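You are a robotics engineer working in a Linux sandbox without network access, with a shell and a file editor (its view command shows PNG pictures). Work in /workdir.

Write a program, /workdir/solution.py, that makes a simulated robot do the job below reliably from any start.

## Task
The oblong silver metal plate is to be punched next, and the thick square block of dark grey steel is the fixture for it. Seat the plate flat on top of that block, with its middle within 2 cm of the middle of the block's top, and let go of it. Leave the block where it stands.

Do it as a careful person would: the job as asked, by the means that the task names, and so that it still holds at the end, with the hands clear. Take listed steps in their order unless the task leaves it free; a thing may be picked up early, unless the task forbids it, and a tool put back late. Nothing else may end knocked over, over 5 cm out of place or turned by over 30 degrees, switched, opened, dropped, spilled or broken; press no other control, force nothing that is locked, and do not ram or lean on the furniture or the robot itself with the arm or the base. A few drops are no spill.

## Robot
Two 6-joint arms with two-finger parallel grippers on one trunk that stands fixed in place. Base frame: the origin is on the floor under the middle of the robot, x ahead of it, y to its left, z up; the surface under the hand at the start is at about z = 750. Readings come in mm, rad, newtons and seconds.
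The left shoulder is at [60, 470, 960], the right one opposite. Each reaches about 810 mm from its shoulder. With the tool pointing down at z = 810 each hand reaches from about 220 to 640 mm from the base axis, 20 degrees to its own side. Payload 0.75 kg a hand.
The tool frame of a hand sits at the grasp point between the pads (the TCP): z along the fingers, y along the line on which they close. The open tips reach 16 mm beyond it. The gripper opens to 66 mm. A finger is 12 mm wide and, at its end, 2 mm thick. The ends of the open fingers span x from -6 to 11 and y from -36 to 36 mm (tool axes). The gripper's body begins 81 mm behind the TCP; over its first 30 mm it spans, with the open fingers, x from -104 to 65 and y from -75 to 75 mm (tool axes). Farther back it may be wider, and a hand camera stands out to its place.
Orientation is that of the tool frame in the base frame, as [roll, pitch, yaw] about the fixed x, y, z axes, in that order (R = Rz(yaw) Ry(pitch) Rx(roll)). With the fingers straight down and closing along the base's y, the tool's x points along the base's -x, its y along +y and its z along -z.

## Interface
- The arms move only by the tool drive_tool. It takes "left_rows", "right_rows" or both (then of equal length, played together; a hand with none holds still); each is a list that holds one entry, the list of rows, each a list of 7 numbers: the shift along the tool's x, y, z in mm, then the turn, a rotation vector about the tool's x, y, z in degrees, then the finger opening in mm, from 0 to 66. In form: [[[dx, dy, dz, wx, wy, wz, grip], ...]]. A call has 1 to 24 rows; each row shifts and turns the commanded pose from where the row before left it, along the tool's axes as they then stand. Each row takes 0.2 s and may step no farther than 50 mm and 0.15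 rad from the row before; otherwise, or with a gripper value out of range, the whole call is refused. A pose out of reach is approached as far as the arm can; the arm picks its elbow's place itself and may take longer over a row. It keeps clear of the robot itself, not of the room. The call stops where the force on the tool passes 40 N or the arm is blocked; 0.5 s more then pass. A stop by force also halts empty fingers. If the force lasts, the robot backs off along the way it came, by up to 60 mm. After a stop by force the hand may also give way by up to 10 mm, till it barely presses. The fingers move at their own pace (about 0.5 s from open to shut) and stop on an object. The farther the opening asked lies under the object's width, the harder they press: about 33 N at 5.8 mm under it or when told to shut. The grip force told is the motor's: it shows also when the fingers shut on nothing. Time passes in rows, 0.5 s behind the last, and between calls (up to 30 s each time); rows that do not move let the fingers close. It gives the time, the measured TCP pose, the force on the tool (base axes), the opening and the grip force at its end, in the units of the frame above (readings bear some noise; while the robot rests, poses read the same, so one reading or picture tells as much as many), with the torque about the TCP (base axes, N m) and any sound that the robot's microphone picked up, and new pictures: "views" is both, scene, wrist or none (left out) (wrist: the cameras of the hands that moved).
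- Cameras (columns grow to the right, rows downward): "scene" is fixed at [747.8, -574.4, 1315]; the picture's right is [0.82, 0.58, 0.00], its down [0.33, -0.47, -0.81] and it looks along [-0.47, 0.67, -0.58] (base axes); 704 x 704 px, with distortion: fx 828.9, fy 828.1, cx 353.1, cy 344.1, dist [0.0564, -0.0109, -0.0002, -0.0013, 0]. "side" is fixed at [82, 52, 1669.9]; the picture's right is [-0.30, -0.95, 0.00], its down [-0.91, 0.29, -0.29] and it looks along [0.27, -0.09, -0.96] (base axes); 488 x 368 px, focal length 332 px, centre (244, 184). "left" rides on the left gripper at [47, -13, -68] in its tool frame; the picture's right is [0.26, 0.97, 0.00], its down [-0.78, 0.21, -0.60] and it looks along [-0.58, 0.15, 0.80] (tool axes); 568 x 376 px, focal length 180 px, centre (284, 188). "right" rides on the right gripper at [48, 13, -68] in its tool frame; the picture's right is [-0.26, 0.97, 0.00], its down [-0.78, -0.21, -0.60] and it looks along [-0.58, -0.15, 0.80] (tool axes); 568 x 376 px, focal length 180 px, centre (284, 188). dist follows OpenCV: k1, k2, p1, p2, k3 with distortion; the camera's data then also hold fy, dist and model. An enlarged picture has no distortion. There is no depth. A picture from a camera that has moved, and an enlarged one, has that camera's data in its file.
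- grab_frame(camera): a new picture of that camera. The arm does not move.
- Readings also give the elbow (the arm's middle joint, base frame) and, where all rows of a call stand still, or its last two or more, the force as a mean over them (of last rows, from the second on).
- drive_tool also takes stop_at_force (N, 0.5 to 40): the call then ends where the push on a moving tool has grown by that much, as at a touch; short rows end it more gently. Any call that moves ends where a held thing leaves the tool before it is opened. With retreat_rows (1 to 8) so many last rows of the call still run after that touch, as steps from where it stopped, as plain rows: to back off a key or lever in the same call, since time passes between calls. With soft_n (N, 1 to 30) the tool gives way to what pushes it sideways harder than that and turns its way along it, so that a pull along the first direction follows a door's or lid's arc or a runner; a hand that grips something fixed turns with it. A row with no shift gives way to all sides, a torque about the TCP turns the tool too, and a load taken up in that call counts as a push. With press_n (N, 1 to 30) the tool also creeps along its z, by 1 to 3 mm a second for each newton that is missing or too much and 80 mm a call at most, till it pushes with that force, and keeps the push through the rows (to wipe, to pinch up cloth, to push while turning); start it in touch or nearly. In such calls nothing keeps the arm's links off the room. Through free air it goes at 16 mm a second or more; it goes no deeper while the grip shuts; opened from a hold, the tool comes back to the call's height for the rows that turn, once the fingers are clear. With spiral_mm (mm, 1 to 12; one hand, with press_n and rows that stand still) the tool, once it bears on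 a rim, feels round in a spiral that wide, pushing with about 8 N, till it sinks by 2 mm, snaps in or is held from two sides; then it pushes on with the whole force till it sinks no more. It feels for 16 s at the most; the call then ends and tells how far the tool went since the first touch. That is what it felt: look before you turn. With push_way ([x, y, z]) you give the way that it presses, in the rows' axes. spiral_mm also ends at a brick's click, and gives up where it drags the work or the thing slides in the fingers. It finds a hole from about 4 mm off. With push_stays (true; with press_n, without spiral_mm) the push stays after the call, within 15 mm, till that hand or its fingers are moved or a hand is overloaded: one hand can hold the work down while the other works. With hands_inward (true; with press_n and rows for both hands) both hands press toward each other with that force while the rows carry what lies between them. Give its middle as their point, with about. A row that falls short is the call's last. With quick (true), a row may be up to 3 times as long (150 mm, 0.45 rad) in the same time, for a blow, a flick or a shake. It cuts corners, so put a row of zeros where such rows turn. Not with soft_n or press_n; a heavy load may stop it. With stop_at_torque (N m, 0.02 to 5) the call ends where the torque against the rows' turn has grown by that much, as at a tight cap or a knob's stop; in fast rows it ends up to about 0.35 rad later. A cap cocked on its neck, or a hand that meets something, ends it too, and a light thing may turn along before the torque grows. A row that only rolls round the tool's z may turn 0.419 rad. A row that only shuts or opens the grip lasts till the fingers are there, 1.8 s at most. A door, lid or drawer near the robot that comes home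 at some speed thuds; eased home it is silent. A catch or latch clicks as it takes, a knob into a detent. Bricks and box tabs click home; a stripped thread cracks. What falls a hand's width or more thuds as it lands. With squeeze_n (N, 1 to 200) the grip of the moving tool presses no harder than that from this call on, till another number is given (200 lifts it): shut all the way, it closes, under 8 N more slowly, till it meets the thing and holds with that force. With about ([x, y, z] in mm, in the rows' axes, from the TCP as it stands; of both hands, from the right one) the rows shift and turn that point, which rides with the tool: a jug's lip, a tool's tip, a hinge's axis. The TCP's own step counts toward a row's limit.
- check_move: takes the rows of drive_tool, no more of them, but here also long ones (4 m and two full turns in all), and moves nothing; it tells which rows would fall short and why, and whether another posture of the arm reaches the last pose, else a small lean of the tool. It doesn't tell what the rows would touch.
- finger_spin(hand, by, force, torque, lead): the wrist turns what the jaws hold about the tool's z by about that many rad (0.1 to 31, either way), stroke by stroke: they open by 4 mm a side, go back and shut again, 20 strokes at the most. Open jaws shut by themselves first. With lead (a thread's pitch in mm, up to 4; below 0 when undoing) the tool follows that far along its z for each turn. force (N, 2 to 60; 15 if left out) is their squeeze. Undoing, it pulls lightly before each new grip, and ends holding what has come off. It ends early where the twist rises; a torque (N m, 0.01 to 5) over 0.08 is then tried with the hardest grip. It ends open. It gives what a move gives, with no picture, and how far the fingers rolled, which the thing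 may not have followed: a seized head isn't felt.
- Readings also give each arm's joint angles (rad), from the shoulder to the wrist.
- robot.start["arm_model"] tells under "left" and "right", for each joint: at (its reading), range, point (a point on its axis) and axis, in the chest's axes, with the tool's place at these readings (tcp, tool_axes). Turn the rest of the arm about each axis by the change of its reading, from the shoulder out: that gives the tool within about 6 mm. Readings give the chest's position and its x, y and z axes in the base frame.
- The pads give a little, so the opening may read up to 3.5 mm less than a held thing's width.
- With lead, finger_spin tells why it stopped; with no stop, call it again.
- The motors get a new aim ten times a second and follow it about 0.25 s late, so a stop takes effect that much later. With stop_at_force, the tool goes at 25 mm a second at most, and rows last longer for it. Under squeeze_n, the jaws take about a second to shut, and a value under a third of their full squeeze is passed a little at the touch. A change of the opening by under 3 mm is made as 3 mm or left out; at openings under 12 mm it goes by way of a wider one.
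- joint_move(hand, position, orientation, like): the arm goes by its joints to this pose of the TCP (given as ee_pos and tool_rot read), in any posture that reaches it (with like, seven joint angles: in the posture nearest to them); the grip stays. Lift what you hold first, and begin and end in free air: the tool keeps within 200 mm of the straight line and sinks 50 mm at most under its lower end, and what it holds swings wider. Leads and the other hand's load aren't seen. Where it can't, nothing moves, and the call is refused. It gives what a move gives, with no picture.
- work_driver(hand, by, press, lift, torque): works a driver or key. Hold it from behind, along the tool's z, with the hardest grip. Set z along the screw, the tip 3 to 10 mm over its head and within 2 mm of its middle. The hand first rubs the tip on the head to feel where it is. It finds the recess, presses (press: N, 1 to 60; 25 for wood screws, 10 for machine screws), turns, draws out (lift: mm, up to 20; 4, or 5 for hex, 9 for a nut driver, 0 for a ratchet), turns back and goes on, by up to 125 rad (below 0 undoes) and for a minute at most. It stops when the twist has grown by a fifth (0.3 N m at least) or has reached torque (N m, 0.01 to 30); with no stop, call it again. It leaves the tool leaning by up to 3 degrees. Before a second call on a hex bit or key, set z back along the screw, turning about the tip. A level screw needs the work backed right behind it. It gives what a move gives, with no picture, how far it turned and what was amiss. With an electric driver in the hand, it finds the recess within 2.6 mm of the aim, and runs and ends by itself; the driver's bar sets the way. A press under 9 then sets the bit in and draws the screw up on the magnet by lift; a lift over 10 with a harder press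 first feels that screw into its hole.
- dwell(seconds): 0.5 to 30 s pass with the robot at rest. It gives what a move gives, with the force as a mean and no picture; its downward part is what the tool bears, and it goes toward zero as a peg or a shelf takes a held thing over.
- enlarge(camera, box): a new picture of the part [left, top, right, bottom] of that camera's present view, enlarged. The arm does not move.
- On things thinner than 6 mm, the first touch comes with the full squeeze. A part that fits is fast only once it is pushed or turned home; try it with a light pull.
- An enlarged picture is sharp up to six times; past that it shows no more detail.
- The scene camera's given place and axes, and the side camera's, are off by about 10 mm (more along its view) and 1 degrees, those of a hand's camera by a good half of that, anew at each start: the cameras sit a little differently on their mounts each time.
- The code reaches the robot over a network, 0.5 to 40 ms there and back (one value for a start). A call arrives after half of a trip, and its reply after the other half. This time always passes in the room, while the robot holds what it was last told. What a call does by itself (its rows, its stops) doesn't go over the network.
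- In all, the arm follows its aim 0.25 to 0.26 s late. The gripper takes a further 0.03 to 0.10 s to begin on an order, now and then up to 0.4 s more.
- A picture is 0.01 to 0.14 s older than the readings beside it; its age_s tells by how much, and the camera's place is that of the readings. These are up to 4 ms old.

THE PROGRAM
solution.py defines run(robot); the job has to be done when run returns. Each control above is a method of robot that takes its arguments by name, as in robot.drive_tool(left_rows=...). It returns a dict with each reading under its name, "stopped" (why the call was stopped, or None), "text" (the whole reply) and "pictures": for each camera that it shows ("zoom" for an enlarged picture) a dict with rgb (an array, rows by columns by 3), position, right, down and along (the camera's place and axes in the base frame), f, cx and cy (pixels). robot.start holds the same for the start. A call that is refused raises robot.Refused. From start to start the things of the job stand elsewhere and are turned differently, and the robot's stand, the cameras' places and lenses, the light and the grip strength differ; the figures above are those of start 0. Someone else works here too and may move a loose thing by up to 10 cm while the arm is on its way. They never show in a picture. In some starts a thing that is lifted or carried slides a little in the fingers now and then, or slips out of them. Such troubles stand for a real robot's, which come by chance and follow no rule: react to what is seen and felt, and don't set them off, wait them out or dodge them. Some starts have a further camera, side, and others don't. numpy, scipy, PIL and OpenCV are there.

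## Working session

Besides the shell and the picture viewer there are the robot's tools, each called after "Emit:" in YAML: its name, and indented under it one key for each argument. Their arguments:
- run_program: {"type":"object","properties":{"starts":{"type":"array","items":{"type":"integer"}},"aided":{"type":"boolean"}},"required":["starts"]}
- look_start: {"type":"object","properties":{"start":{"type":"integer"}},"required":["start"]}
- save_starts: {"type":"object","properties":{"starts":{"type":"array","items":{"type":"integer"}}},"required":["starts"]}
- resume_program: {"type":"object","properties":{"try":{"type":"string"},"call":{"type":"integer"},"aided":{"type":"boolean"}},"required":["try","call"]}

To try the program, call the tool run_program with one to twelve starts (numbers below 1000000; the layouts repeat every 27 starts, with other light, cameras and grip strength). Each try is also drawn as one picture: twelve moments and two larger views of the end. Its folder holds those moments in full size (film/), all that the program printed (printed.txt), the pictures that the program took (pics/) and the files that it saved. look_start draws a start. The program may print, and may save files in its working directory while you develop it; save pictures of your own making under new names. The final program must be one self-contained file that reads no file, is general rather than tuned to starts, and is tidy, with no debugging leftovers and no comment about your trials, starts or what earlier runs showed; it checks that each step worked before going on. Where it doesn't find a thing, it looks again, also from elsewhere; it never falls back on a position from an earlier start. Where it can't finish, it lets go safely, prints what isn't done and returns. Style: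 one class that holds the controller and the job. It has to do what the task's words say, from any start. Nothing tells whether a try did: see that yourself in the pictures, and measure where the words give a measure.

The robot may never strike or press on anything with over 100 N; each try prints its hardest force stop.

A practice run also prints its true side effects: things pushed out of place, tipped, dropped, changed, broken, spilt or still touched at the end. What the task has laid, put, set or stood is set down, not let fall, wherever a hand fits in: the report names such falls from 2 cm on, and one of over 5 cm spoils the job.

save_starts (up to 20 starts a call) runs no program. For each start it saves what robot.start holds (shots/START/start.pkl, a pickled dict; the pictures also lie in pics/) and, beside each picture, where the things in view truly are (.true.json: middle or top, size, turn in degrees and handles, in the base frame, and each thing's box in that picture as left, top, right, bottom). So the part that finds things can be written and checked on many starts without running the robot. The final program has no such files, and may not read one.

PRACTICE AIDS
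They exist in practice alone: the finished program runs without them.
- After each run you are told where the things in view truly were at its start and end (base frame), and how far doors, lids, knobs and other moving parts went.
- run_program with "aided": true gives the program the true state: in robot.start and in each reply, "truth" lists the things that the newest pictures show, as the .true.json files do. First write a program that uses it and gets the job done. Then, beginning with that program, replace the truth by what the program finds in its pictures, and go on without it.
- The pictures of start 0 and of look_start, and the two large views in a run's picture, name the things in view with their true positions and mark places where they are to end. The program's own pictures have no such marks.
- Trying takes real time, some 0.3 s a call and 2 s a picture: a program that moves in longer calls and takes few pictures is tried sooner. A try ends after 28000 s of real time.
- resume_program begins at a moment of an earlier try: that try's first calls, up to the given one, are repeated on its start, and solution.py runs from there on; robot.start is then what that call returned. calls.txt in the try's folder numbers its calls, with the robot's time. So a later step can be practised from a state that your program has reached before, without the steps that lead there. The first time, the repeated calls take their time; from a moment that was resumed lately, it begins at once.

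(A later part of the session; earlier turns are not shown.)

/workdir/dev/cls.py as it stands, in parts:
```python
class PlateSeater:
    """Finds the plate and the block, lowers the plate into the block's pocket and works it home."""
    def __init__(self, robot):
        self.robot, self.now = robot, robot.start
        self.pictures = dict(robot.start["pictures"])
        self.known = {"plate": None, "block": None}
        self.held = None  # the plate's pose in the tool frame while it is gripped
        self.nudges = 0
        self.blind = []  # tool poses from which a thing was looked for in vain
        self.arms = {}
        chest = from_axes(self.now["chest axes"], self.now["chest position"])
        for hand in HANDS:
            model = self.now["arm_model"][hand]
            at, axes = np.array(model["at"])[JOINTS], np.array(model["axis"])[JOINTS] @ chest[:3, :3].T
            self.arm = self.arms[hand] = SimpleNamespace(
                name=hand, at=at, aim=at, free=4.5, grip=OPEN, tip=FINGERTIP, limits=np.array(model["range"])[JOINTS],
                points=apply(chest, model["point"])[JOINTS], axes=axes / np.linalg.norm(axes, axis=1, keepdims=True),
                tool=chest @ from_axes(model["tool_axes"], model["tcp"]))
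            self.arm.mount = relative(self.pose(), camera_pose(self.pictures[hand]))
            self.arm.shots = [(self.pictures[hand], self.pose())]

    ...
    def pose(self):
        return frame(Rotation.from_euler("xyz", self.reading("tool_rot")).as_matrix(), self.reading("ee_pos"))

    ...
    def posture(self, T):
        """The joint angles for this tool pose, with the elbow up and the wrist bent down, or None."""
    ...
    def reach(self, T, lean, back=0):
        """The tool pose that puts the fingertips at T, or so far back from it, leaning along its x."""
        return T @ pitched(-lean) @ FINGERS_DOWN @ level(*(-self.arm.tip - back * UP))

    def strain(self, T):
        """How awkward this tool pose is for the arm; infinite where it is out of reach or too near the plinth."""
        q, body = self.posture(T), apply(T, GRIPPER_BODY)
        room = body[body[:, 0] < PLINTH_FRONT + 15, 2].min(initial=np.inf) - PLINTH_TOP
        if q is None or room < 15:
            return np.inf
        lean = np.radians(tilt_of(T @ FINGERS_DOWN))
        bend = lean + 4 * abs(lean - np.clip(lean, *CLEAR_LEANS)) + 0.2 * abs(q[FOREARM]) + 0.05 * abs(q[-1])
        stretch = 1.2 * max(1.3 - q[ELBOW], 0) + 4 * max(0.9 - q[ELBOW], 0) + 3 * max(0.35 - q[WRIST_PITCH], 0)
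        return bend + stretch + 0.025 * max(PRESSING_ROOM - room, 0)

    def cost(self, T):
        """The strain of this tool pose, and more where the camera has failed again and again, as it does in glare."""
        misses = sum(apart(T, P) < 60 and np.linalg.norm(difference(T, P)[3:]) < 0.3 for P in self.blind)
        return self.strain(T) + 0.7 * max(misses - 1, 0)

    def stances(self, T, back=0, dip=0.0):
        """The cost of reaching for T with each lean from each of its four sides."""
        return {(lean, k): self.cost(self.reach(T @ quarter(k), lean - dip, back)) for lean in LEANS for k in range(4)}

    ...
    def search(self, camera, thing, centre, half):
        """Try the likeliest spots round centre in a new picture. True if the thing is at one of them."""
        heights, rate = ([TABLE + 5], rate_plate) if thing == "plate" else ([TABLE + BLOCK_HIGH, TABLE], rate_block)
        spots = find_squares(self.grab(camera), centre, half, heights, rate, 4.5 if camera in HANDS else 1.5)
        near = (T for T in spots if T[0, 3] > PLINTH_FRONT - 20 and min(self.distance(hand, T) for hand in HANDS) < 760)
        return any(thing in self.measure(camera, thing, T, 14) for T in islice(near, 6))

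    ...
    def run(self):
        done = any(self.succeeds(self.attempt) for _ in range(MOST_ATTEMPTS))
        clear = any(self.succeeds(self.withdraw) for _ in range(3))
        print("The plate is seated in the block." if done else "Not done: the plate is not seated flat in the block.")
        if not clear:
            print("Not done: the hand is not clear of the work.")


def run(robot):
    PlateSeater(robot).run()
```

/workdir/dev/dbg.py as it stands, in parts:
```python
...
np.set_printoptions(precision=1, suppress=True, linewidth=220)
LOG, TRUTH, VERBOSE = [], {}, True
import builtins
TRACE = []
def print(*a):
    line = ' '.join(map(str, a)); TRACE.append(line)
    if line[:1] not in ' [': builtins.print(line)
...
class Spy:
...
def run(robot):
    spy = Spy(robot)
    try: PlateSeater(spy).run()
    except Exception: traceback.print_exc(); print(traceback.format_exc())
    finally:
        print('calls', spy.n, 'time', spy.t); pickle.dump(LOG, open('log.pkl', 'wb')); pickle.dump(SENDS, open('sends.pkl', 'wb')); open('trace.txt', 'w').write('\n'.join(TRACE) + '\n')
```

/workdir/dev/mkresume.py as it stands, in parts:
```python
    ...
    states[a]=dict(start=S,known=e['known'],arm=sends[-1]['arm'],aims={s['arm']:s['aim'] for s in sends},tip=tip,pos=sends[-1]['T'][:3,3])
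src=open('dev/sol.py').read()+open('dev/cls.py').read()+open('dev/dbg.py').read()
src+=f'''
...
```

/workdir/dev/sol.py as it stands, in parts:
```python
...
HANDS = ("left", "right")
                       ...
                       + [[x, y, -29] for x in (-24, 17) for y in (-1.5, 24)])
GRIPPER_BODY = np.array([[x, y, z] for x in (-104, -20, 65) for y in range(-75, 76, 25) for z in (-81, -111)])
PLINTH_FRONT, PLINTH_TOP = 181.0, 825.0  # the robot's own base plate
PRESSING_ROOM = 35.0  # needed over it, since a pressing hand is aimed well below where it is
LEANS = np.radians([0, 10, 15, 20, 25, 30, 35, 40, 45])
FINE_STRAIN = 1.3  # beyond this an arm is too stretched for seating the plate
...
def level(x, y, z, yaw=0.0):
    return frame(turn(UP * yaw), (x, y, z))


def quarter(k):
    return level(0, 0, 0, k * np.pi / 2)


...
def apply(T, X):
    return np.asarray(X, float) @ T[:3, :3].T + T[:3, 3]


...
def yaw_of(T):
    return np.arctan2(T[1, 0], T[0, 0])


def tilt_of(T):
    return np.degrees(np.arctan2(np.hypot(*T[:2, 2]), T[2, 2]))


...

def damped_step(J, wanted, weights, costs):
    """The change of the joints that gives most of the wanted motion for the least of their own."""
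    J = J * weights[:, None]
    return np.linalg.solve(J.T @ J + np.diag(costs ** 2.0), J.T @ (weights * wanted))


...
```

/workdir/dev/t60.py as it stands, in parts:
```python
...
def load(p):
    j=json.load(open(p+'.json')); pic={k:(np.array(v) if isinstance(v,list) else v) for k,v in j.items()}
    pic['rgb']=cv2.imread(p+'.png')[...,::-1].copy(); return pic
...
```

```bash
cd /workdir && python3 - <<'E'
s=open('dev/dbg.py').read()
s=s.replace("""def run(robot):
    spy = Spy(robot)
""","""def run(robot):
    spy = Spy(robot)
    if robot.start['time'] > 0:
        print('resumed with', sorted(robot.start))
        pics = {c: robot.grab_frame(camera=c)['pictures'][c] for c in ('scene', 'left', 'right')}
        spy.start = dict(robot.start, pictures=pics)
        if 'arm_model' not in robot.start: spy.start['arm_model'] = ARM_MODEL
""")
s=s.replace("pickle.dump(LOG, open('log.pkl', 'wb'))","pickle.dump(LOG[:120], open('log.pkl', 'wb'))")
s=s.replace("LOG, TRUTH, VERBOSE = [], {}, True","LOG, TRUTH, VERBOSE = [], {}, True\nMOST_ATTEMPTS = 7")
import pickle,glob
m=pickle.load(open(sorted(glob.glob('/workdir/shots/*/start.pkl'))[0],'rb'))['arm_model']
print(m['left'].keys())
s=s.replace("import builtins","ARM_MODEL = "+repr(m)+"\nimport builtins")
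open('dev/dbg.py','w').write(s)
E
cat dev/sol.py dev/cls.py dev/dbg.py > solution.py; sed -n 116,133p runs/044_start116/calls.txt | tr '\n' ';'
```

```text
dict_keys(['at', 'range', 'point', 'axis', 'slides', 'tcp', 'tool_axes'])
116 126.0 s drive_tool;117 126.0 s enlarge;118 127.4 s drive_tool;119 128.3 s drive_tool;120 129.5 s drive_tool;121 133.8 s drive_tool;122 133.9 s enlarge;123 139.3 s drive_tool;124 139.4 s grab_frame;125 139.5 s enlarge;126 140.9 s drive_tool;127 140.9 s grab_frame;128 141.1 s enlarge;129 144.1 s drive_tool;130 144.1 s enlarge;131 146.0 s drive_tool;132 147.4 s drive_tool;133 148.1 s drive_tool;
```

Emit:
resume_program:
  try: "044_start116"
  call: 123
  aided: true

```text
start 116: the program ran to its end; ended at 348 s after 236 calls; force stops 0; side effects: none; picture: runs/046_start116/film.png
truly, at the start (base frame, mm): oblong blank backup plate middle [583.0, -48.0, 753.0], turned 143.0 degrees; punching block seat top [244.0, 152.0, 767.0], turned -117.0 degrees; touchscreen wallet side button middle [481.0, -107.0, 757.0], slid to -0.0 (shut 0.0, open 0.0); black touchscreen wallet middle [516.0, -137.0, 756.0], turned -169.0 degrees; steel punching block middle [244.0, 152.0, 760.0], turned 153.0 degrees; orange opening pick middle [527.0, -104.0, 751.0], turned 176.0 degrees; red display wedge middle [444.0, 15.0, 759.0], turned 180.0 degrees; clear usb dongle middle [558.0, -77.0, 755.0], turned 68.0 degrees; round power plug middle [509.0, -235.0, 755.0], turned 90.0 degrees; laminated guide board middle [507.0, 330.0, 752.0], turned 180.0 degrees; handwritten note card middle [595.0, -129.0, 751.0], turned -176.0 degrees; wallet on key middle [669.0, -129.0, 766.0], slid to -0.0 (shut 0.0, open 1.0);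 wallet ok key middle [670.0, -139.0, 766.0], slid to -0.0 (shut 0.0, open 1.0); wallet down key middle [670.0, -150.0, 766.0], slid to -0.0 (shut 0.0, open 1.0); wallet f key middle [680.0, -128.0, 766.0], slid to -0.0 (shut 0.0, open 1.0); wallet delete key middle [680.0, -139.0, 766.0], slid to -0.0 (shut 0.0, open 1.0)
truly, at the end (base frame, mm): oblong blank backup plate middle [241.0, 153.0, 771.0], turned 60.0 degrees; punching block seat top [244.0, 152.0, 767.0], turned -117.0 degrees; chip card reader middle [500.0, -516.0, 771.0], turned 180.0 degrees; white charging plug middle [511.0, -435.0, 754.0], turned 90.0 degrees; rubber stamp middle [460.0, -630.0, 790.0], turned -90.0 degrees; laminated guide board middle [507.0, 330.0, 752.0], turned 180.0 degrees; automatic centre punch middle [533.0, 595.0, 758.0], turned 180.0 degrees; spray bottle trigger middle [210.0, -738.0, 975.0], turned to -0.0 degrees (shut 0.0, open 20.0); teal chip card middle [620.0, -530.0, 753.0], turned 180.0 degrees; blue card tray middle [620.0, -530.0, 756.0], turned 180.0 degrees; white charging lead middle [622.0, -390.0, 753.0]; grey plate tray middle [640.0, 535.0, 757.0], turned 180.0 degrees; grey node computer middle [637.0, 342.0, 772.0], turned 178.0 degrees; round power plug middle [509.0, -235.0, 755.0], turned 90.0 degrees; spare washer middle [609.0, 634.0, 754.0], turned -95.0 degrees; spare washer middle [609.0, 666.0, 754.0], turned -146.0 degrees
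truly, parts that move: touchscreen wallet side button slides from 0 (shut) to 0 (open) mm: -0 at the start, -0 to -0 on the way, -0 at the end; wallet on key slides from 0 (shut) to 1 (open) mm: -0 at the start, -0 to -0 on the way, -0 at the end; wallet ok key slides from 0 (shut) to 1 (open) mm: -0 at the start, -0 to -0 on the way, -0 at the end; wallet down key slides from 0 (shut) to 1 (open) mm: -0 at the start, -0 to -0 on the way, -0 at the end; wallet f key slides from 0 (shut) to 1 (open) mm: -0 at the start, -0 to -0 on the way, -0 at the end; wallet delete key slides from 0 (shut) to 1 (open) mm: -0 at the start, -0 to -0 on the way, -0 at the end; centre punch tip slides from 0 (shut) to 12 (open) mm: -0 at the start, -0 to -0 on the way, -0 at the end; wallet up key slides from 0 (shut) to 1 (open) mm: -0 at the start, -0 to -0 on the way, -0 at the end
resumed with ['arm_model', 'chest axes', 'chest position', "left joints allow a turn about the tool's z of", 'left_ee_pos', 'left_elbow', 'left_finger_force', 'left_ft_force', 'left_ft_torque', 'left_joint angles', 'left_opening', 'left_tool_rot', 'pictures', 'right_ee_pos', 'right_elbow', 'right_finger_force', 'right_ft_force', 'right_ft_torque', 'right_joint angles', 'right_opening', 'right_tool_rot', 'stopped', 'text', 'time', 'truth']
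Setback: the hand fell short of its place.
Setback: the hand fell short of its place.
Setback: the hand fell short of its place.
Setback: the hand fell short of its place.
Setback: the hand fell short of its place.
Setback: the hand fell short of its place.
Setback: the hand fell short of its place.
Not done: the plate is not seated flat in the block.
calls 233 time 348.3
```

```bash
cd /workdir && cat dev/sol.py dev/cls.py > solution.py; d=$(ls -d runs/*_start* | tail -1); echo $d; cut -c1-380 $d/trace.txt | sed -n '/== work_home/,$p' | head -50
```

```text
runs/046_start116
[15 150s] == work_home left
  move [236. 135. 834.] lean 13 miss [ 0.2 -0.  -4.9] [ 0.5  0.3 -0. ] push 7.1 F [-5.7, 9.5, 5.0]
  see#17 left block B [237.2 131.2 774.8] [-29.   -2.7  -2.7] rel [-0.5 -0.3  3.3] [-1.   3.3  0.4] TRUE [243.0, 152.0, 771.0] 62.0 3 B [244.0, 152.0] 153.0
  grip 0 0.0 21.0
  move [219. 146. 799.] lean 13 miss [1.6 0.4 0.6] [-0.1 -0.5  0.4] push 6.8 F [1.7, -1.4, 7.0]
    free 6.8 steps -1.7/-1.6/6.5 -1.8/-1.5/6.6 -1.8/-0.2/5.7 -2.0/-0.2/7.0 -1.6/-0.1/7.3 -1.5/0.0/6.6 -1.8/-0.1/6.0 -1.9/-0.2/5.5 -2.0/-0.1/6.2 -1.9/-0.1/4.9 -2.0/-0.0/5.0 -2.0/-0.1/6.1 -2.0/-0.1/5.4 -2.1/0.0/5.2 -2.1/-0.1/4.5 -2.1/-0.1/5.0 -2.1/-0.1/5.2 -2.1/-0.2/4.9 -2.1/0.0/4.5 -2.1/-0.1/5.2 -2.1/-0.1/5.4 -2.1/0.0/4.2 -2.1/-0.1/4.4 -2.1/0.0/5.2
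  creep 24 False left [  1.5  -0.9 -14.5] [ 0.1 -0.1  0.2] F [-1.6, 3.6, 4.8]
Setback: the hand fell short of its place.
[46 179s] == inspect plate left
  move [219. 145. 880.] lean 15 miss [ 2.2 -1.   0.1] [0.2 0.4 0.3] push -9.3 F [6.9, -12.9, -4.2]
  see#49 left plate P [235.8 127.5 779.1] [59.7  2.4  0.8] TRUE [243.0, 152.0, 771.0] 62.0 3 B [244.0, 152.0] 153.0
[49 181s] == inspect block left
  move [219. 145. 880.] lean 15 miss [-0.4  0.6 -0.2] [-0.1 -0.3 -0.3] push -8.6 F [5.5, -12.3, -3.8]
  see#52 left block B [235.6 127.8 775.7] [60.6  2.6 -2.4] rel [-0.3  0.5  3.3] [-1.  -0.1  3.5] TRUE [243.0, 152.0, 771.0] 62.0 3 B [244.0, 152.0] 153.0
  fingers [ 2.  -3.2 -3.6] 0.77 singles [ 2.  -3.  -3.6] 0.77 [ 2.  -3.  -3.6] 0.77 [ 2.  -3.2 -3.6] 0.76 [ 2.  -3.2 -3.6] 0.76
[52 182s] == work_home left
  move [235. 135. 833.] lean 13 miss [-1.8  0.5  0.2] [-0.1  0.   0.2] push 5.1 F [-5.8, 9.3, 2.9]
  see#54 left block B [237.5 131.  775.3] [-28.8  -2.8  -2.7] rel [-0.6 -0.4  3.3] [-1.   3.3  0.3] TRUE [243.0, 152.0, 771.0] 62.0 3 B [244.0, 152.0] 153.0
  grip 0 0.0 22.0
  move [219. 146. 800.] lean 13 miss [ 2.5 -1.4  1.3] [-0.  -0.1  0.2] push 6.8 F [1.6, -1.7, 7.0]
    free 6.8 steps -2.0/-2.2/6.3 -2.0/-2.5/6.6 -2.0/-0.2/6.2 -2.0/-0.1/5.6 -2.0/-0.1/5.9 -2.0/-0.1/6.6 -2.0/-0.2/5.9 -2.0/-0.1/6.2 -2.0/-0.1/4.5 -2.0/0.0/5.1 -1.9/-0.1/5.6 -1.9/-0.1/5.1 -1.9/-0.1/5.1 -1.9/0.0/4.8 -1.9/0.0/4.8 -1.9/-0.1/4.7 -1.9/-0.1/5.3 -1.9/0.0/5.1 -1.9/-0.1/4.3 -1.9/-0.1/4.6 -1.9/0.0/4.7 -1.9/-0.1/4.3 -1.9/0.0/4.2 -1.9/-0.2/4.2
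  creep 24 False left [  1.9  -0.8 -13.6] [-0.5  0.   0.1] F [-0.3, 1.9, 4.0]
Setback: the hand fell short of its place.
[83 212s] == inspect plate left
  move [219. 145. 880.] lean 15 miss [ 1.6  0.1 -0.8] [ 0.1 -0.3 -0.2] push -7.5 F [6.7, -13.6, -2.2]
  see#86 left plate P [235.5 127.4 779.3] [59.8  2.4  0.9] TRUE [243.0, 152.0, 771.0] 62.0 3 B [244.0, 152.0] 153.0
[86 214s] == inspect block left
  move [220. 145. 880.] lean 15 miss [-1.3  1.9 -0.8] [0.3 0.3 0.2] push 1.3 F [-2.5, 10.0, -2.3]
  see#89 left block B [236.1 127.2 775.8] [60.7  2.6 -2.5] rel [-0.3  0.5  3.3] [-1.  -0.1  3.5] TRUE [243.0, 152.0, 771.0] 62.0 3 B [244.0, 152.0] 153.0
  fingers [ 1.8 -3.  -3.2] 0.76 singles [ 2.  -3.2 -3.6] 0.76 [ 2.  -3.2 -3.6] 0.76 [ 1.6 -3.  -2.8] 0.77 [ 1.6 -3.  -2.8] 0.77
[89 216s] == work_home left
  move [235. 134. 834.] lean 13 miss [-2.  -1.6  1.7] [-0.5 -0.1 -0.1] push 6.1 F [-5.6, 9.8, 3.8]
  see#91 left block B [237.7 131.  775.2] [-28.8  -2.8  -2.6] rel [-0.6 -0.3  3.3] [-1.   3.4  0.3] TRUE [243.0, 152.0, 771.0] 62.0 3 B [244.0, 152.0] 153.0
  grip 0 0.0 19.8
  move [219. 146. 800.] lean 13 miss [ 3.2 -0.9  0.6] [-0.2 -0.1 -0.2] push 6.6 F [2.1, -2.4, 6.9]
    free 6.6 steps -2.0/-1.0/6.5 -2.0/-2.2/6.9 -2.0/-1.3/5.4 -2.0/-0.2/6.2 -2.0/-0.1/5.9 -2.0/-0.1/7.5 -2.0/-0.1/6.7 -2.0/-0.4/5.2 -2.0/-0.1/5.8 -2.0/-0.1/5.4 -2.0/-0.1/6.2 -2.0/0.0/5.5 -2.0/-0.1/5.4 -2.0/-0.1/5.3 -2.0/0.2/4.8 -2.0/-0.1/4.3 -2.0/0.0/4.9 -2.0/-0.1/5.0 -2.0/-0.1/4.5 -2.0/0.0/5.0 -2.0/-0.1/4.2 -2.0/-0.1/4.5 -2.0/0.0/4.9 -2.0/0.0/5.5
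  creep 24 False left [  1.2  -0.1 -13.4] [-0.  -0.4  0.1] F [-0.5, 1.4, 5.4]
Setback: the hand fell short of its place.
[120 244s] == inspect plate left
  move [219. 145. 881.] lean 15 miss [ 1.7 -0.8 -0.2] [-0.2 -0.1  0.1] push -9.0 F [6.6, -13.2, -3.8]
  see#123 left plate P [234.8 128.6 779.1] [59.4  2.4  0.9] TRUE [243.0, 153.0, 771.0] 62.0 4 B [244.0, 152.0] 153.0
[123 246s] == inspect block left
  move [219. 145. 881.] lean 15 miss [-0.1  1.3 -0. ] [ 0.4 -0.5  0.1] push 2.4 F [-1.2, 6.5, 0.1]
  see#126 left block B [235.3 127.2 776.8] [60.6  2.5 -1.9] rel [0.6 1.4 2.3] [-1.3 -0.1  2.9] TRUE [243.0, 153.0, 771.0] 62.0 4 B [244.0, 152.0] 153.0
  fingers [ 1.8 -3.  -3.2] 0.76 singles [ 1.6 -3.  -2.8] 0.77 [ 1.6 -3.  -2.8] 0.77 [ 2.  -3.2 -3.6] 0.76 [ 2.  -3.2 -3.6] 0.76
[126 248s] == work_home left
  move [235. 134. 835.] lean 12 miss [-2.3 -0.8  0.3] [-0.3  0.6 -0.3] push 5.5 F [-6.0, 8.5, 3.4]
  see#128 left block B [238.1 130.8 775. ] [-28.8  -2.9  -2.6] rel [-1.8  0.2  3.4] [-1.4  3.4  0.2] TRUE [243.0, 153.0, 771.0] 62.0 4 B [244.0, 152.0] 153.0
  grip 0 0.0 20.6
  move [219. 146. 800.] lean 13 miss [ 1.3 -0.6  0.5] [-0.3 -0.3  0.4] push 6.1 F [1.8, -1.4, 6.3]
```

```bash
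cd /workdir && cat > dev/probe_plinth.py <<'E'


import pickle
def run(robot):
    s = PlateSeater(robot); out = []
    rng = np.random.default_rng(0)
    for hand, side in zip(HANDS, (1, -1)):
        s.arm = s.arms[hand]
        n = 0
        while n < 150:
            T = level(rng.uniform(205, 300), side * rng.uniform(-60, 190), 830, rng.uniform(-np.pi, np.pi))
            lean = np.radians(rng.uniform(0, 40))
            if n == 0: T, lean = level(222, side * 144, 830, -side * np.radians(29)), np.radians(13)
            P = s.reach(T, lean)
            if s.posture(P) is None or s.posture(level(0, 0, -60) @ P) is None: continue
            poses = [s.pose(), level(0, 0, 60) @ P] + [level(0, 0, -4 * i) @ P for i in range(22)]
            rows = [[*D[:3, 3].tolist(), *Rotation.from_matrix(D[:3, :3]).as_rotvec(degrees=True).tolist(), 66] for D in map(relative, poses, poses[1:])]
            try: r = robot.check_move(**{f"{hand}_rows": [rows]})
            except robot.Refused as e: r = {'text': 'REFUSED ' + str(e)}
            if n < 1: print(r)
            out.append((hand, poses, r['text'])); n += 1
    pickle.dump(out, open('probe.pkl', 'wb'))
E
cat dev/sol.py dev/cls.py dev/probe_plinth.py > solution.py
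```

```text
(no output)
```

Emit:
run_program:
  starts: [116]
  aided: true

```text
start 116: the program ran to its end; ended at 7 s after 300 calls; force stops 0; side effects: none; picture: runs/047_start116/film.png
truly, at the start (base frame, mm): oblong blank backup plate middle [583.0, -48.0, 753.0], turned 143.0 degrees; punching block seat top [244.0, 152.0, 767.0], turned -117.0 degrees; touchscreen wallet side button middle [481.0, -107.0, 757.0], slid to -0.0 (shut 0.0, open 0.0); black touchscreen wallet middle [516.0, -137.0, 756.0], turned -169.0 degrees; steel punching block middle [244.0, 152.0, 760.0], turned 153.0 degrees; orange opening pick middle [527.0, -104.0, 751.0], turned 176.0 degrees; red display wedge middle [444.0, 15.0, 759.0], turned 180.0 degrees; clear usb dongle middle [558.0, -77.0, 755.0], turned 68.0 degrees; round power plug middle [509.0, -235.0, 755.0], turned 90.0 degrees; laminated guide board middle [507.0, 330.0, 752.0], turned 180.0 degrees; handwritten note card middle [595.0, -129.0, 751.0], turned -176.0 degrees; wallet on key middle [669.0, -129.0, 766.0], slid to -0.0 (shut 0.0, open 1.0); wallet ok key middle [670.0, -139.0, 766.0], slid to -0.0 (shut 0.0, open 1.0); wallet down key middle [670.0, -150.0, 766.0], slid to -0.0 (shut 0.0, open 1.0); wallet f key middle [680.0, -128.0, 766.0], slid to -0.0 (shut 0.0, open 1.0); wallet delete key middle [680.0, -139.0, 766.0], slid to -0.0 (shut 0.0, open 1.0)
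truly, at the end (base frame, mm): oblong blank backup plate middle [583.0, -48.0, 753.0], turned 143.0 degrees; punching block seat top [244.0, 152.0, 767.0], turned -117.0 degrees; touchscreen wallet side button middle [481.0, -107.0, 757.0], slid to -0.0 (shut 0.0, open 0.0); black touchscreen wallet middle [516.0, -137.0, 756.0], turned -169.0 degrees; steel punching block middle [244.0, 152.0, 760.0], turned 153.0 degrees; orange opening pick middle [527.0, -104.0, 751.0], turned 176.0 degrees; red display wedge middle [444.0, 15.0, 759.0], turned 180.0 degrees; round power plug middle [509.0, -235.0, 755.0], turned 90.0 degrees; clear usb dongle middle [558.0, -77.0, 755.0], turned 68.0 degrees; laminated guide board middle [507.0, 330.0, 752.0], turned 180.0 degrees; handwritten note card middle [595.0, -129.0, 751.0], turned -176.0 degrees; wallet on key middle [669.0, -129.0, 766.0], slid to -0.0 (shut 0.0, open 1.0); wallet ok key middle [670.0, -139.0, 766.0], slid to -0.0 (shut 0.0, open 1.0); wallet down key middle [670.0, -150.0, 766.0], slid to -0.0 (shut 0.0, open 1.0); wallet f key middle [680.0, -128.0, 766.0], slid to -0.0 (shut 0.0, open 1.0); wallet delete key middle [680.0, -139.0, 766.0], slid to -0.0 (shut 0.0, open 1.0)
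truly, parts that move: touchscreen wallet side button slides from 0 (shut) to 0 (open) mm: -0 at the start, -0 to -0 on the way, -0 at the end; wallet on key slides from 0 (shut) to 1 (open) mm: -0 at the start, -0 to -0 on the way, -0 at the end; wallet ok key slides from 0 (shut) to 1 (open) mm: -0 at the start, -0 to -0 on the way, -0 at the end; wallet down key slides from 0 (shut) to 1 (open) mm: -0 at the start, -0 to -0 on the way, -0 at the end; wallet f key slides from 0 (shut) to 1 (open) mm: -0 at the start, -0 to -0 on the way, -0 at the end; wallet delete key slides from 0 (shut) to 1 (open) mm: -0 at the start, -0 to -0 on the way, -0 at the end
: [40.0, 42.0, 4.0], 'yaw': 143.0, 'tilt': 0, 'foot_top_z': [751.0, 755.0]}, {'name': 'punching block seat', 'top': [244.0, 152.0, 767.0], 'size': [42.0, 42.0], 'yaw': -117.0}, {'name': 'touchscreen wallet side button', 'centre': [481.0, -107.0, 757.0], 'handles': [[481.0, -107.0, 757.0]], 'moves': 'slides', 'axis': [0.19, -0.98, 0.0], 'now': -0.0, 'shut_open': [0.0, 0.0]}, {'name': 'black touchscreen wallet', 'centre': [516.0, -137.0, 756.0], 'size': [109.0, 69.0, 11.0], 'yaw': -169.0, 'tilt': 0, 'foot_top_z': [751.0, 762.0]}, {'name': 'steel punching block', 'centre': [244.0, 152.0, 760.0], 'size': [72.0, 72.0, 20.0], 'yaw': 153.0, 'tilt': 0, 'foot_top_z': [750.0, 770.0]}, {'name': 'orange opening pick', 'centre': [527.0, -104.0, 751.0], 'size': [25.0, 24.0, 1.0], 'yaw': 176.0, 'tilt': 0, 'foot_top_z': [751.0, 752.0]}, {'name': 'red display wedge', 'centre': [444.0, 15.0, 759.0], 'size': [40.0, 26.0, 16.0], 'yaw': 180.0, 'tilt': 2, 'foot_top_z': [750.0, 767.0]}, {'name': 'clear usb dongle', 'centre': [558.0, -77.0, 755.0], 'size': [17.0, 9.0, 54.0], 'yaw': 68.0, 'tilt': 90, 'foot_top_z': [751.0, 759.0]}, {'name':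 'round power plug', 'centre': [509.0, -235.0, 755.0], 'size': [9.0, 9.0, 37.0], 'yaw': 90.0, 'tilt': 90, 'foot_top_z': [751.0, 760.0]}, {'name': 'laminated guide board', 'centre': [507.0, 330.0, 752.0], 'size': [155.0, 217.0, 2.0], 'yaw': 180.0, 'tilt': 0, 'foot_top_z': [751.0, 752.0]}, {'name': 'handwritten note card', 'centre': [595.0, -129.0, 751.0], 'size': [53.0, 46.0, 0.0], 'yaw': -176.0, 'tilt': 0, 'foot_top_z': [751.0, 751.0]}, {'name': 'wallet on key', 'centre': [669.0, -129.0, 766.0], 'handles': [[669.0, -129.0, 768.0]], 'moves': 'slides', 'axis': [0.0, 0.0, -1.0], 'now': -0.0, 'shut_open': [0.0, 1.0]}, {'name': 'wallet ok key', 'centre': [670.0, -139.0, 766.0], 'handles': [[670.0, -139.0, 768.0]], 'moves': 'slides', 'axis': [0.0, 0.0, -1.0], 'now': -0.0, 'shut_open': [0.0, 1.0]}, {'name': 'wallet down key', 'centre': [670.0, -150.0, 766.0], 'handles': [[670.0, -150.0, 768.0]], 'moves': 'slides', 'axis': [0.0, 0.0, -1.0], 'now': -0.0, 'shut_open': [0.0, 1.0]}, {'name': 'wallet f key', 'centre': [680.0, -128.0, 766.0], 'handles': [[680.0, -128.0, 768.0]], 'moves': 'slides', 'axis': [0.0, 0.0, -1.0], 'now': -0.0, 'shut_open': [0.0, 1.0]}, {'name': 'wallet delete key', 'centre': [680.0, -139.0, 766.0], 'handles': [[680.0, -139.0, 768.0]], 'moves': 'slides', 'axis': [0.0, 0.0, -1.0], 'now': -0.0, 'shut_open': [0.0, 1.0]}], 'pictures': {}}
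```

```bash
cd /workdir && cat dev/sol.py dev/cls.py > solution.py; python3 - <<'E'
import pickle,glob,collections,re
o=pickle.load(open(sorted(glob.glob('/workdir/runs/*/probe.pkl'))[-1],'rb'))
c=collections.Counter(re.sub(r'[-0-9.]+','#',t)[:260] for _,_,t in o)
for k,v in c.most_common(8): print(v,k)
E
```

```text
156 every row is in reach
27 left hand would fall short: row #, #, #, #, #, #, #, #, #, #, #, #, #, #, #, #, #, #, #, #, #, #, # (row #: joint # at its end (# is at the shoulder); short by # mm and # rad; another posture of the arm reaches the last pose)
15 right hand would fall short: row #, #, #, #, #, #, #, #, #, #, #, #, #, #, #, #, #, #, #, #, #, #, # (row #: joint # at its end (# is at the shoulder); short by # mm and # rad; another posture of the arm reaches the last pose)
7 right hand would fall short: row #, #, #, #, #, #, #, #, # (row #: the arm would meet the robot's body; short by # mm and # rad; no clear posture reaches the last pose from here; it does with the tool turned by [#, #, #] rad about the base axes)
5 right hand would fall short: row #, #, #, #, #, #, #, #, #, # (row #: the arm would meet the robot's body; short by # mm and # rad; no clear posture reaches the last pose from here; it does with the tool turned by [#, #, #] rad about the base axes)
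5 right hand would fall short: row #, #, #, #, #, #, #, #, #, #, #, #, #, #, #, #, #, #, #, #, #, #, # (row #: joint # at its end (# is at the shoulder); short by # mm and # rad; no clear posture reaches the last pose from here; it does with the tool turned by [
3 left hand would fall short: row #, #, #, #, #, #, #, #, # (row #: the arm would meet the robot's body; short by # mm and # rad; no clear posture reaches the last pose from here; it does with the tool turned by [#, #, #] rad about the base axes)
3 left hand would fall short: row #, #, #, #, #, #, #, #, #, # (row #: the arm would meet the robot's body; short by # mm and # rad; no clear posture reaches the last pose from here; it does with the tool turned by [#, #, #] rad about the base axes)
```

```bash
cd /workdir && cat > dev/t62.py <<'E'
import pickle,glob,re,sys,numpy as np
sys.path.insert(0,'/workdir'); import solution as S
from scipy.optimize import minimize
np.set_printoptions(precision=1, suppress=True, linewidth=200)
o=pickle.load(open(sorted(glob.glob('/workdir/runs/*/probe.pkl'))[-1],'rb'))
print(o[0][2][:330])
D=[]
for hand,poses,t in o:
    if t.startswith('every'): D.append((hand,poses[-1],False)); continue
    m=re.search(r"fall short: row (\d+).*?\(row \d+: ([^;]*); short by ([\d.]+) mm",t)
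    if 'body' not in m.group(2): continue
    r=int(m.group(1))
    if r<3: continue
    D.append((hand,poses[r],True))
def room(T,B,front):
    b=S.apply(T,B); return b[b[:,0]<front,2].min(initial=999)-825
hit=[d for d in D if d[2]]; print(len(D),len(hit))
rows=[]
for hand,T,h in hit:
    cam=S.apply(T,(47,-13 if hand=='left' else 13,-68))
    rows.append((room(T,S.GRIPPER_BODY,196),S.tilt_of(T@S.FINGERS_DOWN),np.degrees(S.yaw_of(T@S.FINGERS_DOWN)),T[0,3],T[2,3],cam[0],cam[2]-825))
rows=np.array(sorted(rows)); print('room lean heading x z camx camroom'); print(rows[::3]); print(rows[-6:])
free=np.array([room(T,S.GRIPPER_BODY,196) for _,T,h in D if not h]); print('free rooms',np.sort(free)[:20])
pickle.dump(D,open('/workdir/dev/plinth.pkl','wb'))
E
python3 dev/t62.py
```

```text
left hand would fall short: row 15, 16, 17, 18, 19, 20, 21, 22, 23 (row 15: the arm would meet the robot's body; short by 7.0 mm and 0.0 rad; no clear posture reaches the last pose from here; it does with the tool turned by [-0.14, 0.506, -0.087] rad about the base axes)
248 92
room lean heading x z camx camroom
[[ -32.5   36.4  -37.6  268.6  765.8  198.7  -32.3]
 [ -17.7   30.4   61.9  258.   770.3  234.2  -19.8]
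 [  -3.3   31.3   -2.8  270.1  786.3  195.3   -5.1]
 [   0.7   24.3   -6.3  235.3  778.6  166.3   -3.8]
 [   2.1   28.2  -80.2  241.3  786.5  241.6   -0.9]
 [   4.3   24.5    6.7  252.5  782.6  180.5   -0. ]
 [   5.7   33.   -57.3  247.   798.1  216.6    4.6]
 [   6.5   30.3  -67.6  246.7  794.3  230.2    4.4]
 [   8.3   14.2   10.   240.2  770.7  181.1    0.1]
 [   9.5   35.3  -22.2  238.7  805.9  171.8    9.3]
 [  12.2   31.6  -17.1  233.6  802.2  165.1   10.6]
 [  19.8   19.9    3.9  214.7  790.7  146.6   13.7]
 [  24.6   33.6  109.4  215.4  818.1  228.7   23.7]
 [  26.8   12.4  -14.9  219.6  786.7  164.4   18. ]
 [  28.1   27.1  -40.1  225.1  810.5  177.8   24.7]
 [  33.     7.8   62.1  236.7  786.5  222.1   22.5]
 [  34.    13.   -29.   223.1  794.7  163.4   25.4]
 [  34.9   38.9 -114.2  208.7  837.6  229.3   36. ]
 [  40.2   22.2   31.   215.6  814.7  163.    34.9]
 [  40.7   19.3  -63.9  229.4  810.8  211.6   34.3]
 [  41.8   33.    66.3  214.8  834.1  196.    40.6]
 [  42.8    2.9  -81.1  233.3  790.2  238.3   30.7]
 [  47.    27.7  -55.6  214.6  830.5  184.    43.9]
 [  53.1   15.8 -148.4  210.6  794.8  258.1   22.4]
 [  54.3   28.1  -81.4  212.   838.5  188.2   51.3]
 [  56.3   29.3  -92.9  207.6  842.4  198.4   53.7]
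 [  62.6   15.4  -82.4  216.9  826.8  221.4   54.8]
 [  66.    13.   -42.5  212.1  826.7  158.3   57.4]
 [  74.7    9.6  103.4  212.5  830.6  238.4   64.8]
 [  77.8    0.2  -94.3  216.5  822.   233.    64.9]
 [  88.5    4.9  114.3  206.8  838.4  216.6   77.1]]
[[ 77.6  13.3 110.9 206.  838.7 215.7  69.1]
 [ 77.8   0.2 -94.3 216.5 822.  233.   64.9]
 [ 81.3   4.3 -41.8 208.8 830.3 178.7  69.6]
 [ 85.2  14.  133.4 206.2 826.7 239.4  56.3]
 [ 88.5   4.9 114.3 206.8 838.4 216.6  77.1]
 [ 96.3   1.6 -91.7 208.  842.1 222.5  83.8]]
free rooms [-38.9 -36.8 -33.1 -31.  -30.2 -29.5 -28.2 -27.5 -26.2 -23.6 -23.6 -21.9 -21.2 -16.3 -15.5 -14.5 -14.4 -14.4 -13.1 -12.7]
```

```bash
cd /workdir && cat > dev/t63.py <<'E'
import pickle,glob,re,sys,numpy as np
sys.path.insert(0,'/workdir'); import solution as S
from scipy.optimize import least_squares
np.set_printoptions(precision=1, suppress=True, linewidth=200)
o=pickle.load(open(sorted(glob.glob('/workdir/runs/*/probe.pkl'))[-1],'rb'))
HIT,FREE=[],[]
for hand,poses,t in o:
    if t.startswith('every'): FREE+=poses[2::3]+[poses[-1]]; continue
    m=re.search(r"fall short: row (\d+).*?\(row \d+: ([^;]*); short by ([\d.]+) mm",t)
    if 'body' not in m.group(2): continue
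    r=int(m.group(1))
    if r<3: continue
    HIT.append(poses[r]); FREE+=poses[2:r:3]+[poses[r-1]]
HIT,FREE=np.array(HIT),np.array(FREE)
def room(Ts,balls,front=181,top=825):
    B=np.vstack([balls,balls*[1,-1,1,1]])
    P=np.einsum('nij,kj->nki',Ts[:,:3,:3],B[:,:3])+Ts[:,None,:3,3]
    dx,dz=P[...,0]-front,P[...,2]-top
    d=np.hypot(np.maximum(dx,0),np.maximum(dz,0))+np.minimum(np.maximum(dx,dz),0)
    return (d-B[:,3]).min(1)
if __name__=='__main__':
  rng=np.random.default_rng(1)
  for K in (1,2,3,4):
    best=None
    for trial in range(40):
        b0=np.c_[rng.uniform(-60,40,K),rng.uniform(0,50,K),rng.uniform(-100,10,K),rng.uniform(15,45,K)]
        f=lambda x: np.r_[np.maximum(room(HIT,x.reshape(-1,4)),0),np.minimum(room(FREE,x.reshape(-1,4)),0),1e-3*(x-b0.ravel())]
        r=least_squares(f,b0.ravel(),max_nfev=60)
        if best is None or r.cost<best.cost: best=r
    b=best.x.reshape(-1,4); print(K,round(best.cost,1),'worst hit',room(HIT,b).max().round(1),'worst free',room(FREE,b).min().round(1)); print(b)
E
python3 dev/t63.py
```

```text
1 5284.9 worst hit 21.8 worst free -17.6
[[ -8.2  13.1 -51.1  48. ]]
2 814.8 worst hit 12.1 worst free -10.8
[[ -5.4  17.3 -73.2  48.9]
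 [ -0.3  21.   -7.4  20.7]]
3 301.2 worst hit 8.7 worst free -5.1
[[ 43.8  12.8 -75.8  11. ]
 [ -2.2  34.5 -47.6  27.5]
 [  3.8  21.   -2.7  16.9]]
4 140.5 worst hit 5.1 worst free -5.1
[[  6.1  37.2 -59.   24.8]
 [  3.5 -20.2  -1.1  16.5]
 [ -0.6  35.1 -31.3  18.7]
 [ 43.5  12.9 -75.8  11.2]]
```

```bash
cd /workdir && cp dev/sol.py dev/sol_v044.py && cp dev/cls.py dev/cls_v044.py && python3 - <<'E'
def sub(path, pairs):
    s=open(path).read()
    for a,b in pairs:
        assert s.count(a)==1, a
        s=s.replace(a,b)
    open(path,'w').write(s)
sub('dev/sol.py',[
("""GRIPPER_BODY = np.array([[x, y, z] for x in (-104, -20, 65) for y in range(-75, 76, 25) for z in (-81, -111)])
PLINTH_FRONT, PLINTH_TOP = 181.0, 825.0  # the robot's own base plate
PRESSING_ROOM = 35.0  # needed over it, since a pressing hand is aimed well below where it is
""","""HAND_BALLS = np.array([[x, y * side, z, radius] for side in (1, -1) for x, y, z, radius in (
    (3, 20, -1, 20), (0, 35, -31, 22), (6, 37, -59, 28), (44, 13, -76, 20),  # round the fingers and the camera
    (0, 75, -81, 15), (65, 25, -81, 15), (65, 25, -111, 15), (-104, 25, -81, 15))])  # and round the gripper's body
PLINTH_FRONT, PLINTH_TOP = 181.0, 825.0  # the robot's own base plate
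PRESSING_ROOM = 20.0  # needed over it, since a pressing hand is aimed well below where it is
BESIDE = 25.8  # from the plate's middle to where a nudge begins
"""),
("""def damped_step(""",'''def headroom(T):
    """How far a hand can sink from this tool pose before it meets the plinth."""
    x, _, z = apply(T, HAND_BALLS[:, :3]).T
    overlap = HAND_BALLS[:, 3] ** 2 - np.maximum(x - PLINTH_FRONT, 0) ** 2
    return (z - np.sqrt(abs(overlap)))[overlap > 0].min(initial=np.inf) - PLINTH_TOP


def crowding(T):
    """A cost for the room that a hand lacks for pressing down from this tool pose."""
    return 0.05 * np.clip(PRESSING_ROOM - headroom(T), 0, 1.5 * PRESSING_ROOM)


def damped_step('''),
])
sub('dev/cls.py',[
("""        q, body = self.posture(T), apply(T, GRIPPER_BODY)
        room = body[body[:, 0] < PLINTH_FRONT + 15, 2].min(initial=np.inf) - PLINTH_TOP
        if q is None or room < 15:
""","""        q = self.posture(T)
        if q is None or headroom(T) < 0:
"""),
("        return bend + stretch + 0.025 * max(PRESSING_ROOM - room, 0)\n","        return bend + stretch + crowding(T)\n"),
])
E
cat dev/sol.py dev/cls.py > solution.py
cat > dev/t64.py <<'E'
import pickle,glob,sys,re,types,numpy as np
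sys.path.insert(0,'/workdir'); sys.path.insert(0,'/workdir/dev')
import solution as S, final_v2 as O
import t63
np.set_printoptions(precision=1, suppress=True, linewidth=200)
print('hits with headroom>0:',np.sort([S.headroom(T) for T in t63.HIT])[-8:],'free with headroom<-12:',np.mean([S.headroom(T)<-12 for T in t63.FREE]))
st=pickle.load(open(sorted(glob.glob('/workdir/shots/*/start.pkl'))[0],'rb'))
s=S.PlateSeater(types.SimpleNamespace(start=st)); o=O.PlateSeater(types.SimpleNamespace(start=st))
B=set()
for f in glob.glob('/workdir/runs/*/trace.txt'):
    m=re.search(r' B \[([-\d.]+), ([-\d.]+)\] ([-\d.]+)',open(f).read())
    if m: B.add(tuple(map(float,m.groups())))
B=np.array(sorted(B)); print(len(B),B.min(0),B.max(0)); print(B[:8].tolist())
for x in (225,240,255,275):
  for y in (0,80,150):
    line=f'{x} {y:3d}: '
    for yaw in (0,15,30,45,60,75):
        T=S.level(x,y,773,np.radians(yaw)); best=[]
        for hand in S.HANDS:
            s.arm=s.arms[hand]
            seat=s.stances(T,dip=S.DIP)
            for k in range(4):
                nd=min((s.cost(s.reach(T@S.quarter(k)@S.level(-25.8,0,0),l)),l) for l in S.LEANS)
                sl=min((seat[l,k],l) for l in S.LEANS)
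                best.append((max(sl[0],nd[0]),sl[0],nd[0],hand[0],(yaw+90*k+180)%360-180,round(np.degrees(sl[1]))))
        b=min(best); g=min(best,key=lambda b:b[1]); line+=f'{b[0]:.1f}{b[3]}{b[4]:+4d}/{b[5]:2d} ({g[1]:.1f},{g[2]:.1f}) | '
    print(line)
E
python3 dev/t64.py
```

```text
hits with headroom>0: [-2.8 -2.6 -2.  -1.8 -1.8 -1.4 -0.7 -0.3] free with headroom<-12: 0.042702702702702704
29 [ 242. -141. -156.] [399. 152. 177.]
[[242.0, 86.0, -53.0], [244.0, 152.0, 153.0], [252.0, 151.0, -56.0], [259.0, 98.0, -148.0], [267.0, 12.0, -146.0], [268.0, 124.0, -86.0], [272.0, -141.0, -51.0], [273.0, -3.0, -133.0]]
225   0: 0.5l-180/20 (0.4,0.5) | 0.4l-165/20 (0.4,0.4) | 0.4l-150/20 (0.4,0.4) | 0.4r+135/20 (0.4,0.4) | 0.4r+150/20 (0.4,0.4) | 0.4r+165/20 (0.4,0.4) | 
225  80: 0.4l-180/20 (0.4,0.4) | 0.4l-165/20 (0.4,0.4) | 0.4l-150/20 (0.4,0.4) | 0.4l-135/20 (0.4,0.4) | 0.4l+150/20 (0.4,0.4) | 0.4l+165/20 (0.4,0.4) | 
225 150: 0.4l-180/20 (0.4,0.4) | 0.4l-165/20 (0.4,0.4) | 0.4l-150/20 (0.4,0.4) | 0.4l+135/20 (0.4,0.4) | 0.4l+150/20 (0.4,0.4) | 0.4l+165/20 (0.4,0.4) | 
240   0: 0.6l-180/20 (0.4,0.6) | 0.4r+105/20 (0.3,0.4) | 0.4r+120/20 (0.4,0.4) | 0.4r+135/20 (0.4,0.4) | 0.4l-120/20 (0.4,0.4) | 0.4l-105/20 (0.3,0.4) | 
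240  80: 0.4l-180/20 (0.4,0.4) | 0.4l-165/20 (0.4,0.4) | 0.4l-150/20 (0.4,0.4) | 0.4l-135/20 (0.4,0.4) | 0.4l-120/20 (0.4,0.4) | 0.4l-105/20 (0.4,0.4) | 
240 150: 0.4l-180/20 (0.4,0.4) | 0.4l+105/20 (0.4,0.4) | 0.4l-150/20 (0.4,0.4) | 0.4l+135/20 (0.4,0.4) | 0.4l+150/20 (0.4,0.4) | 0.4l-105/20 (0.4,0.4) | 
255   0: 0.3r +90/20 (0.3,0.3) | 0.4r+105/20 (0.3,0.5) | 0.4r+120/20 (0.4,0.4) | 0.4r+135/20 (0.4,0.4) | 0.4l-120/20 (0.4,0.4) | 0.4l-105/20 (0.3,0.5) | 
255  80: 0.4l -90/20 (0.3,0.4) | 0.4l+105/20 (0.3,0.5) | 0.4l-150/20 (0.4,1.0) | 0.4l-135/20 (0.4,0.4) | 0.4l-120/20 (0.4,0.4) | 0.4l-105/20 (0.4,0.4) | 
255 150: 0.4l -90/20 (0.4,0.4) | 0.4l+105/20 (0.3,0.5) | 0.4l-150/20 (0.4,1.0) | 0.4l+135/20 (0.4,0.4) | 0.4l+150/20 (0.4,0.4) | 0.4l-105/20 (0.4,0.4) | 
275   0: 0.3r +90/20 (0.3,0.3) | 0.3l -75/20 (0.3,0.3) | 0.3l -60/20 (0.3,0.3) | 0.4r+135/20 (0.3,0.6) | 0.3r +60/20 (0.3,0.3) | 0.3r +75/20 (0.3,0.3) | 
275  80: 0.4l -90/20 (0.3,0.4) | 0.3l -75/20 (0.3,0.3) | 0.3l -60/20 (0.2,0.3) | 0.4l-135/20 (0.3,0.6) | 0.4l-120/20 (0.4,0.4) | 0.4l-105/20 (0.4,0.4) | 
275 150: 0.4l -90/20 (0.4,0.4) | 0.4l -75/20 (0.3,0.4) | 0.3l -60/20 (0.3,0.3) | 0.4l-135/20 (0.3,0.5) | 0.4l+150/20 (0.4,0.4) | 0.4l-105/20 (0.4,0.4) | 
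```

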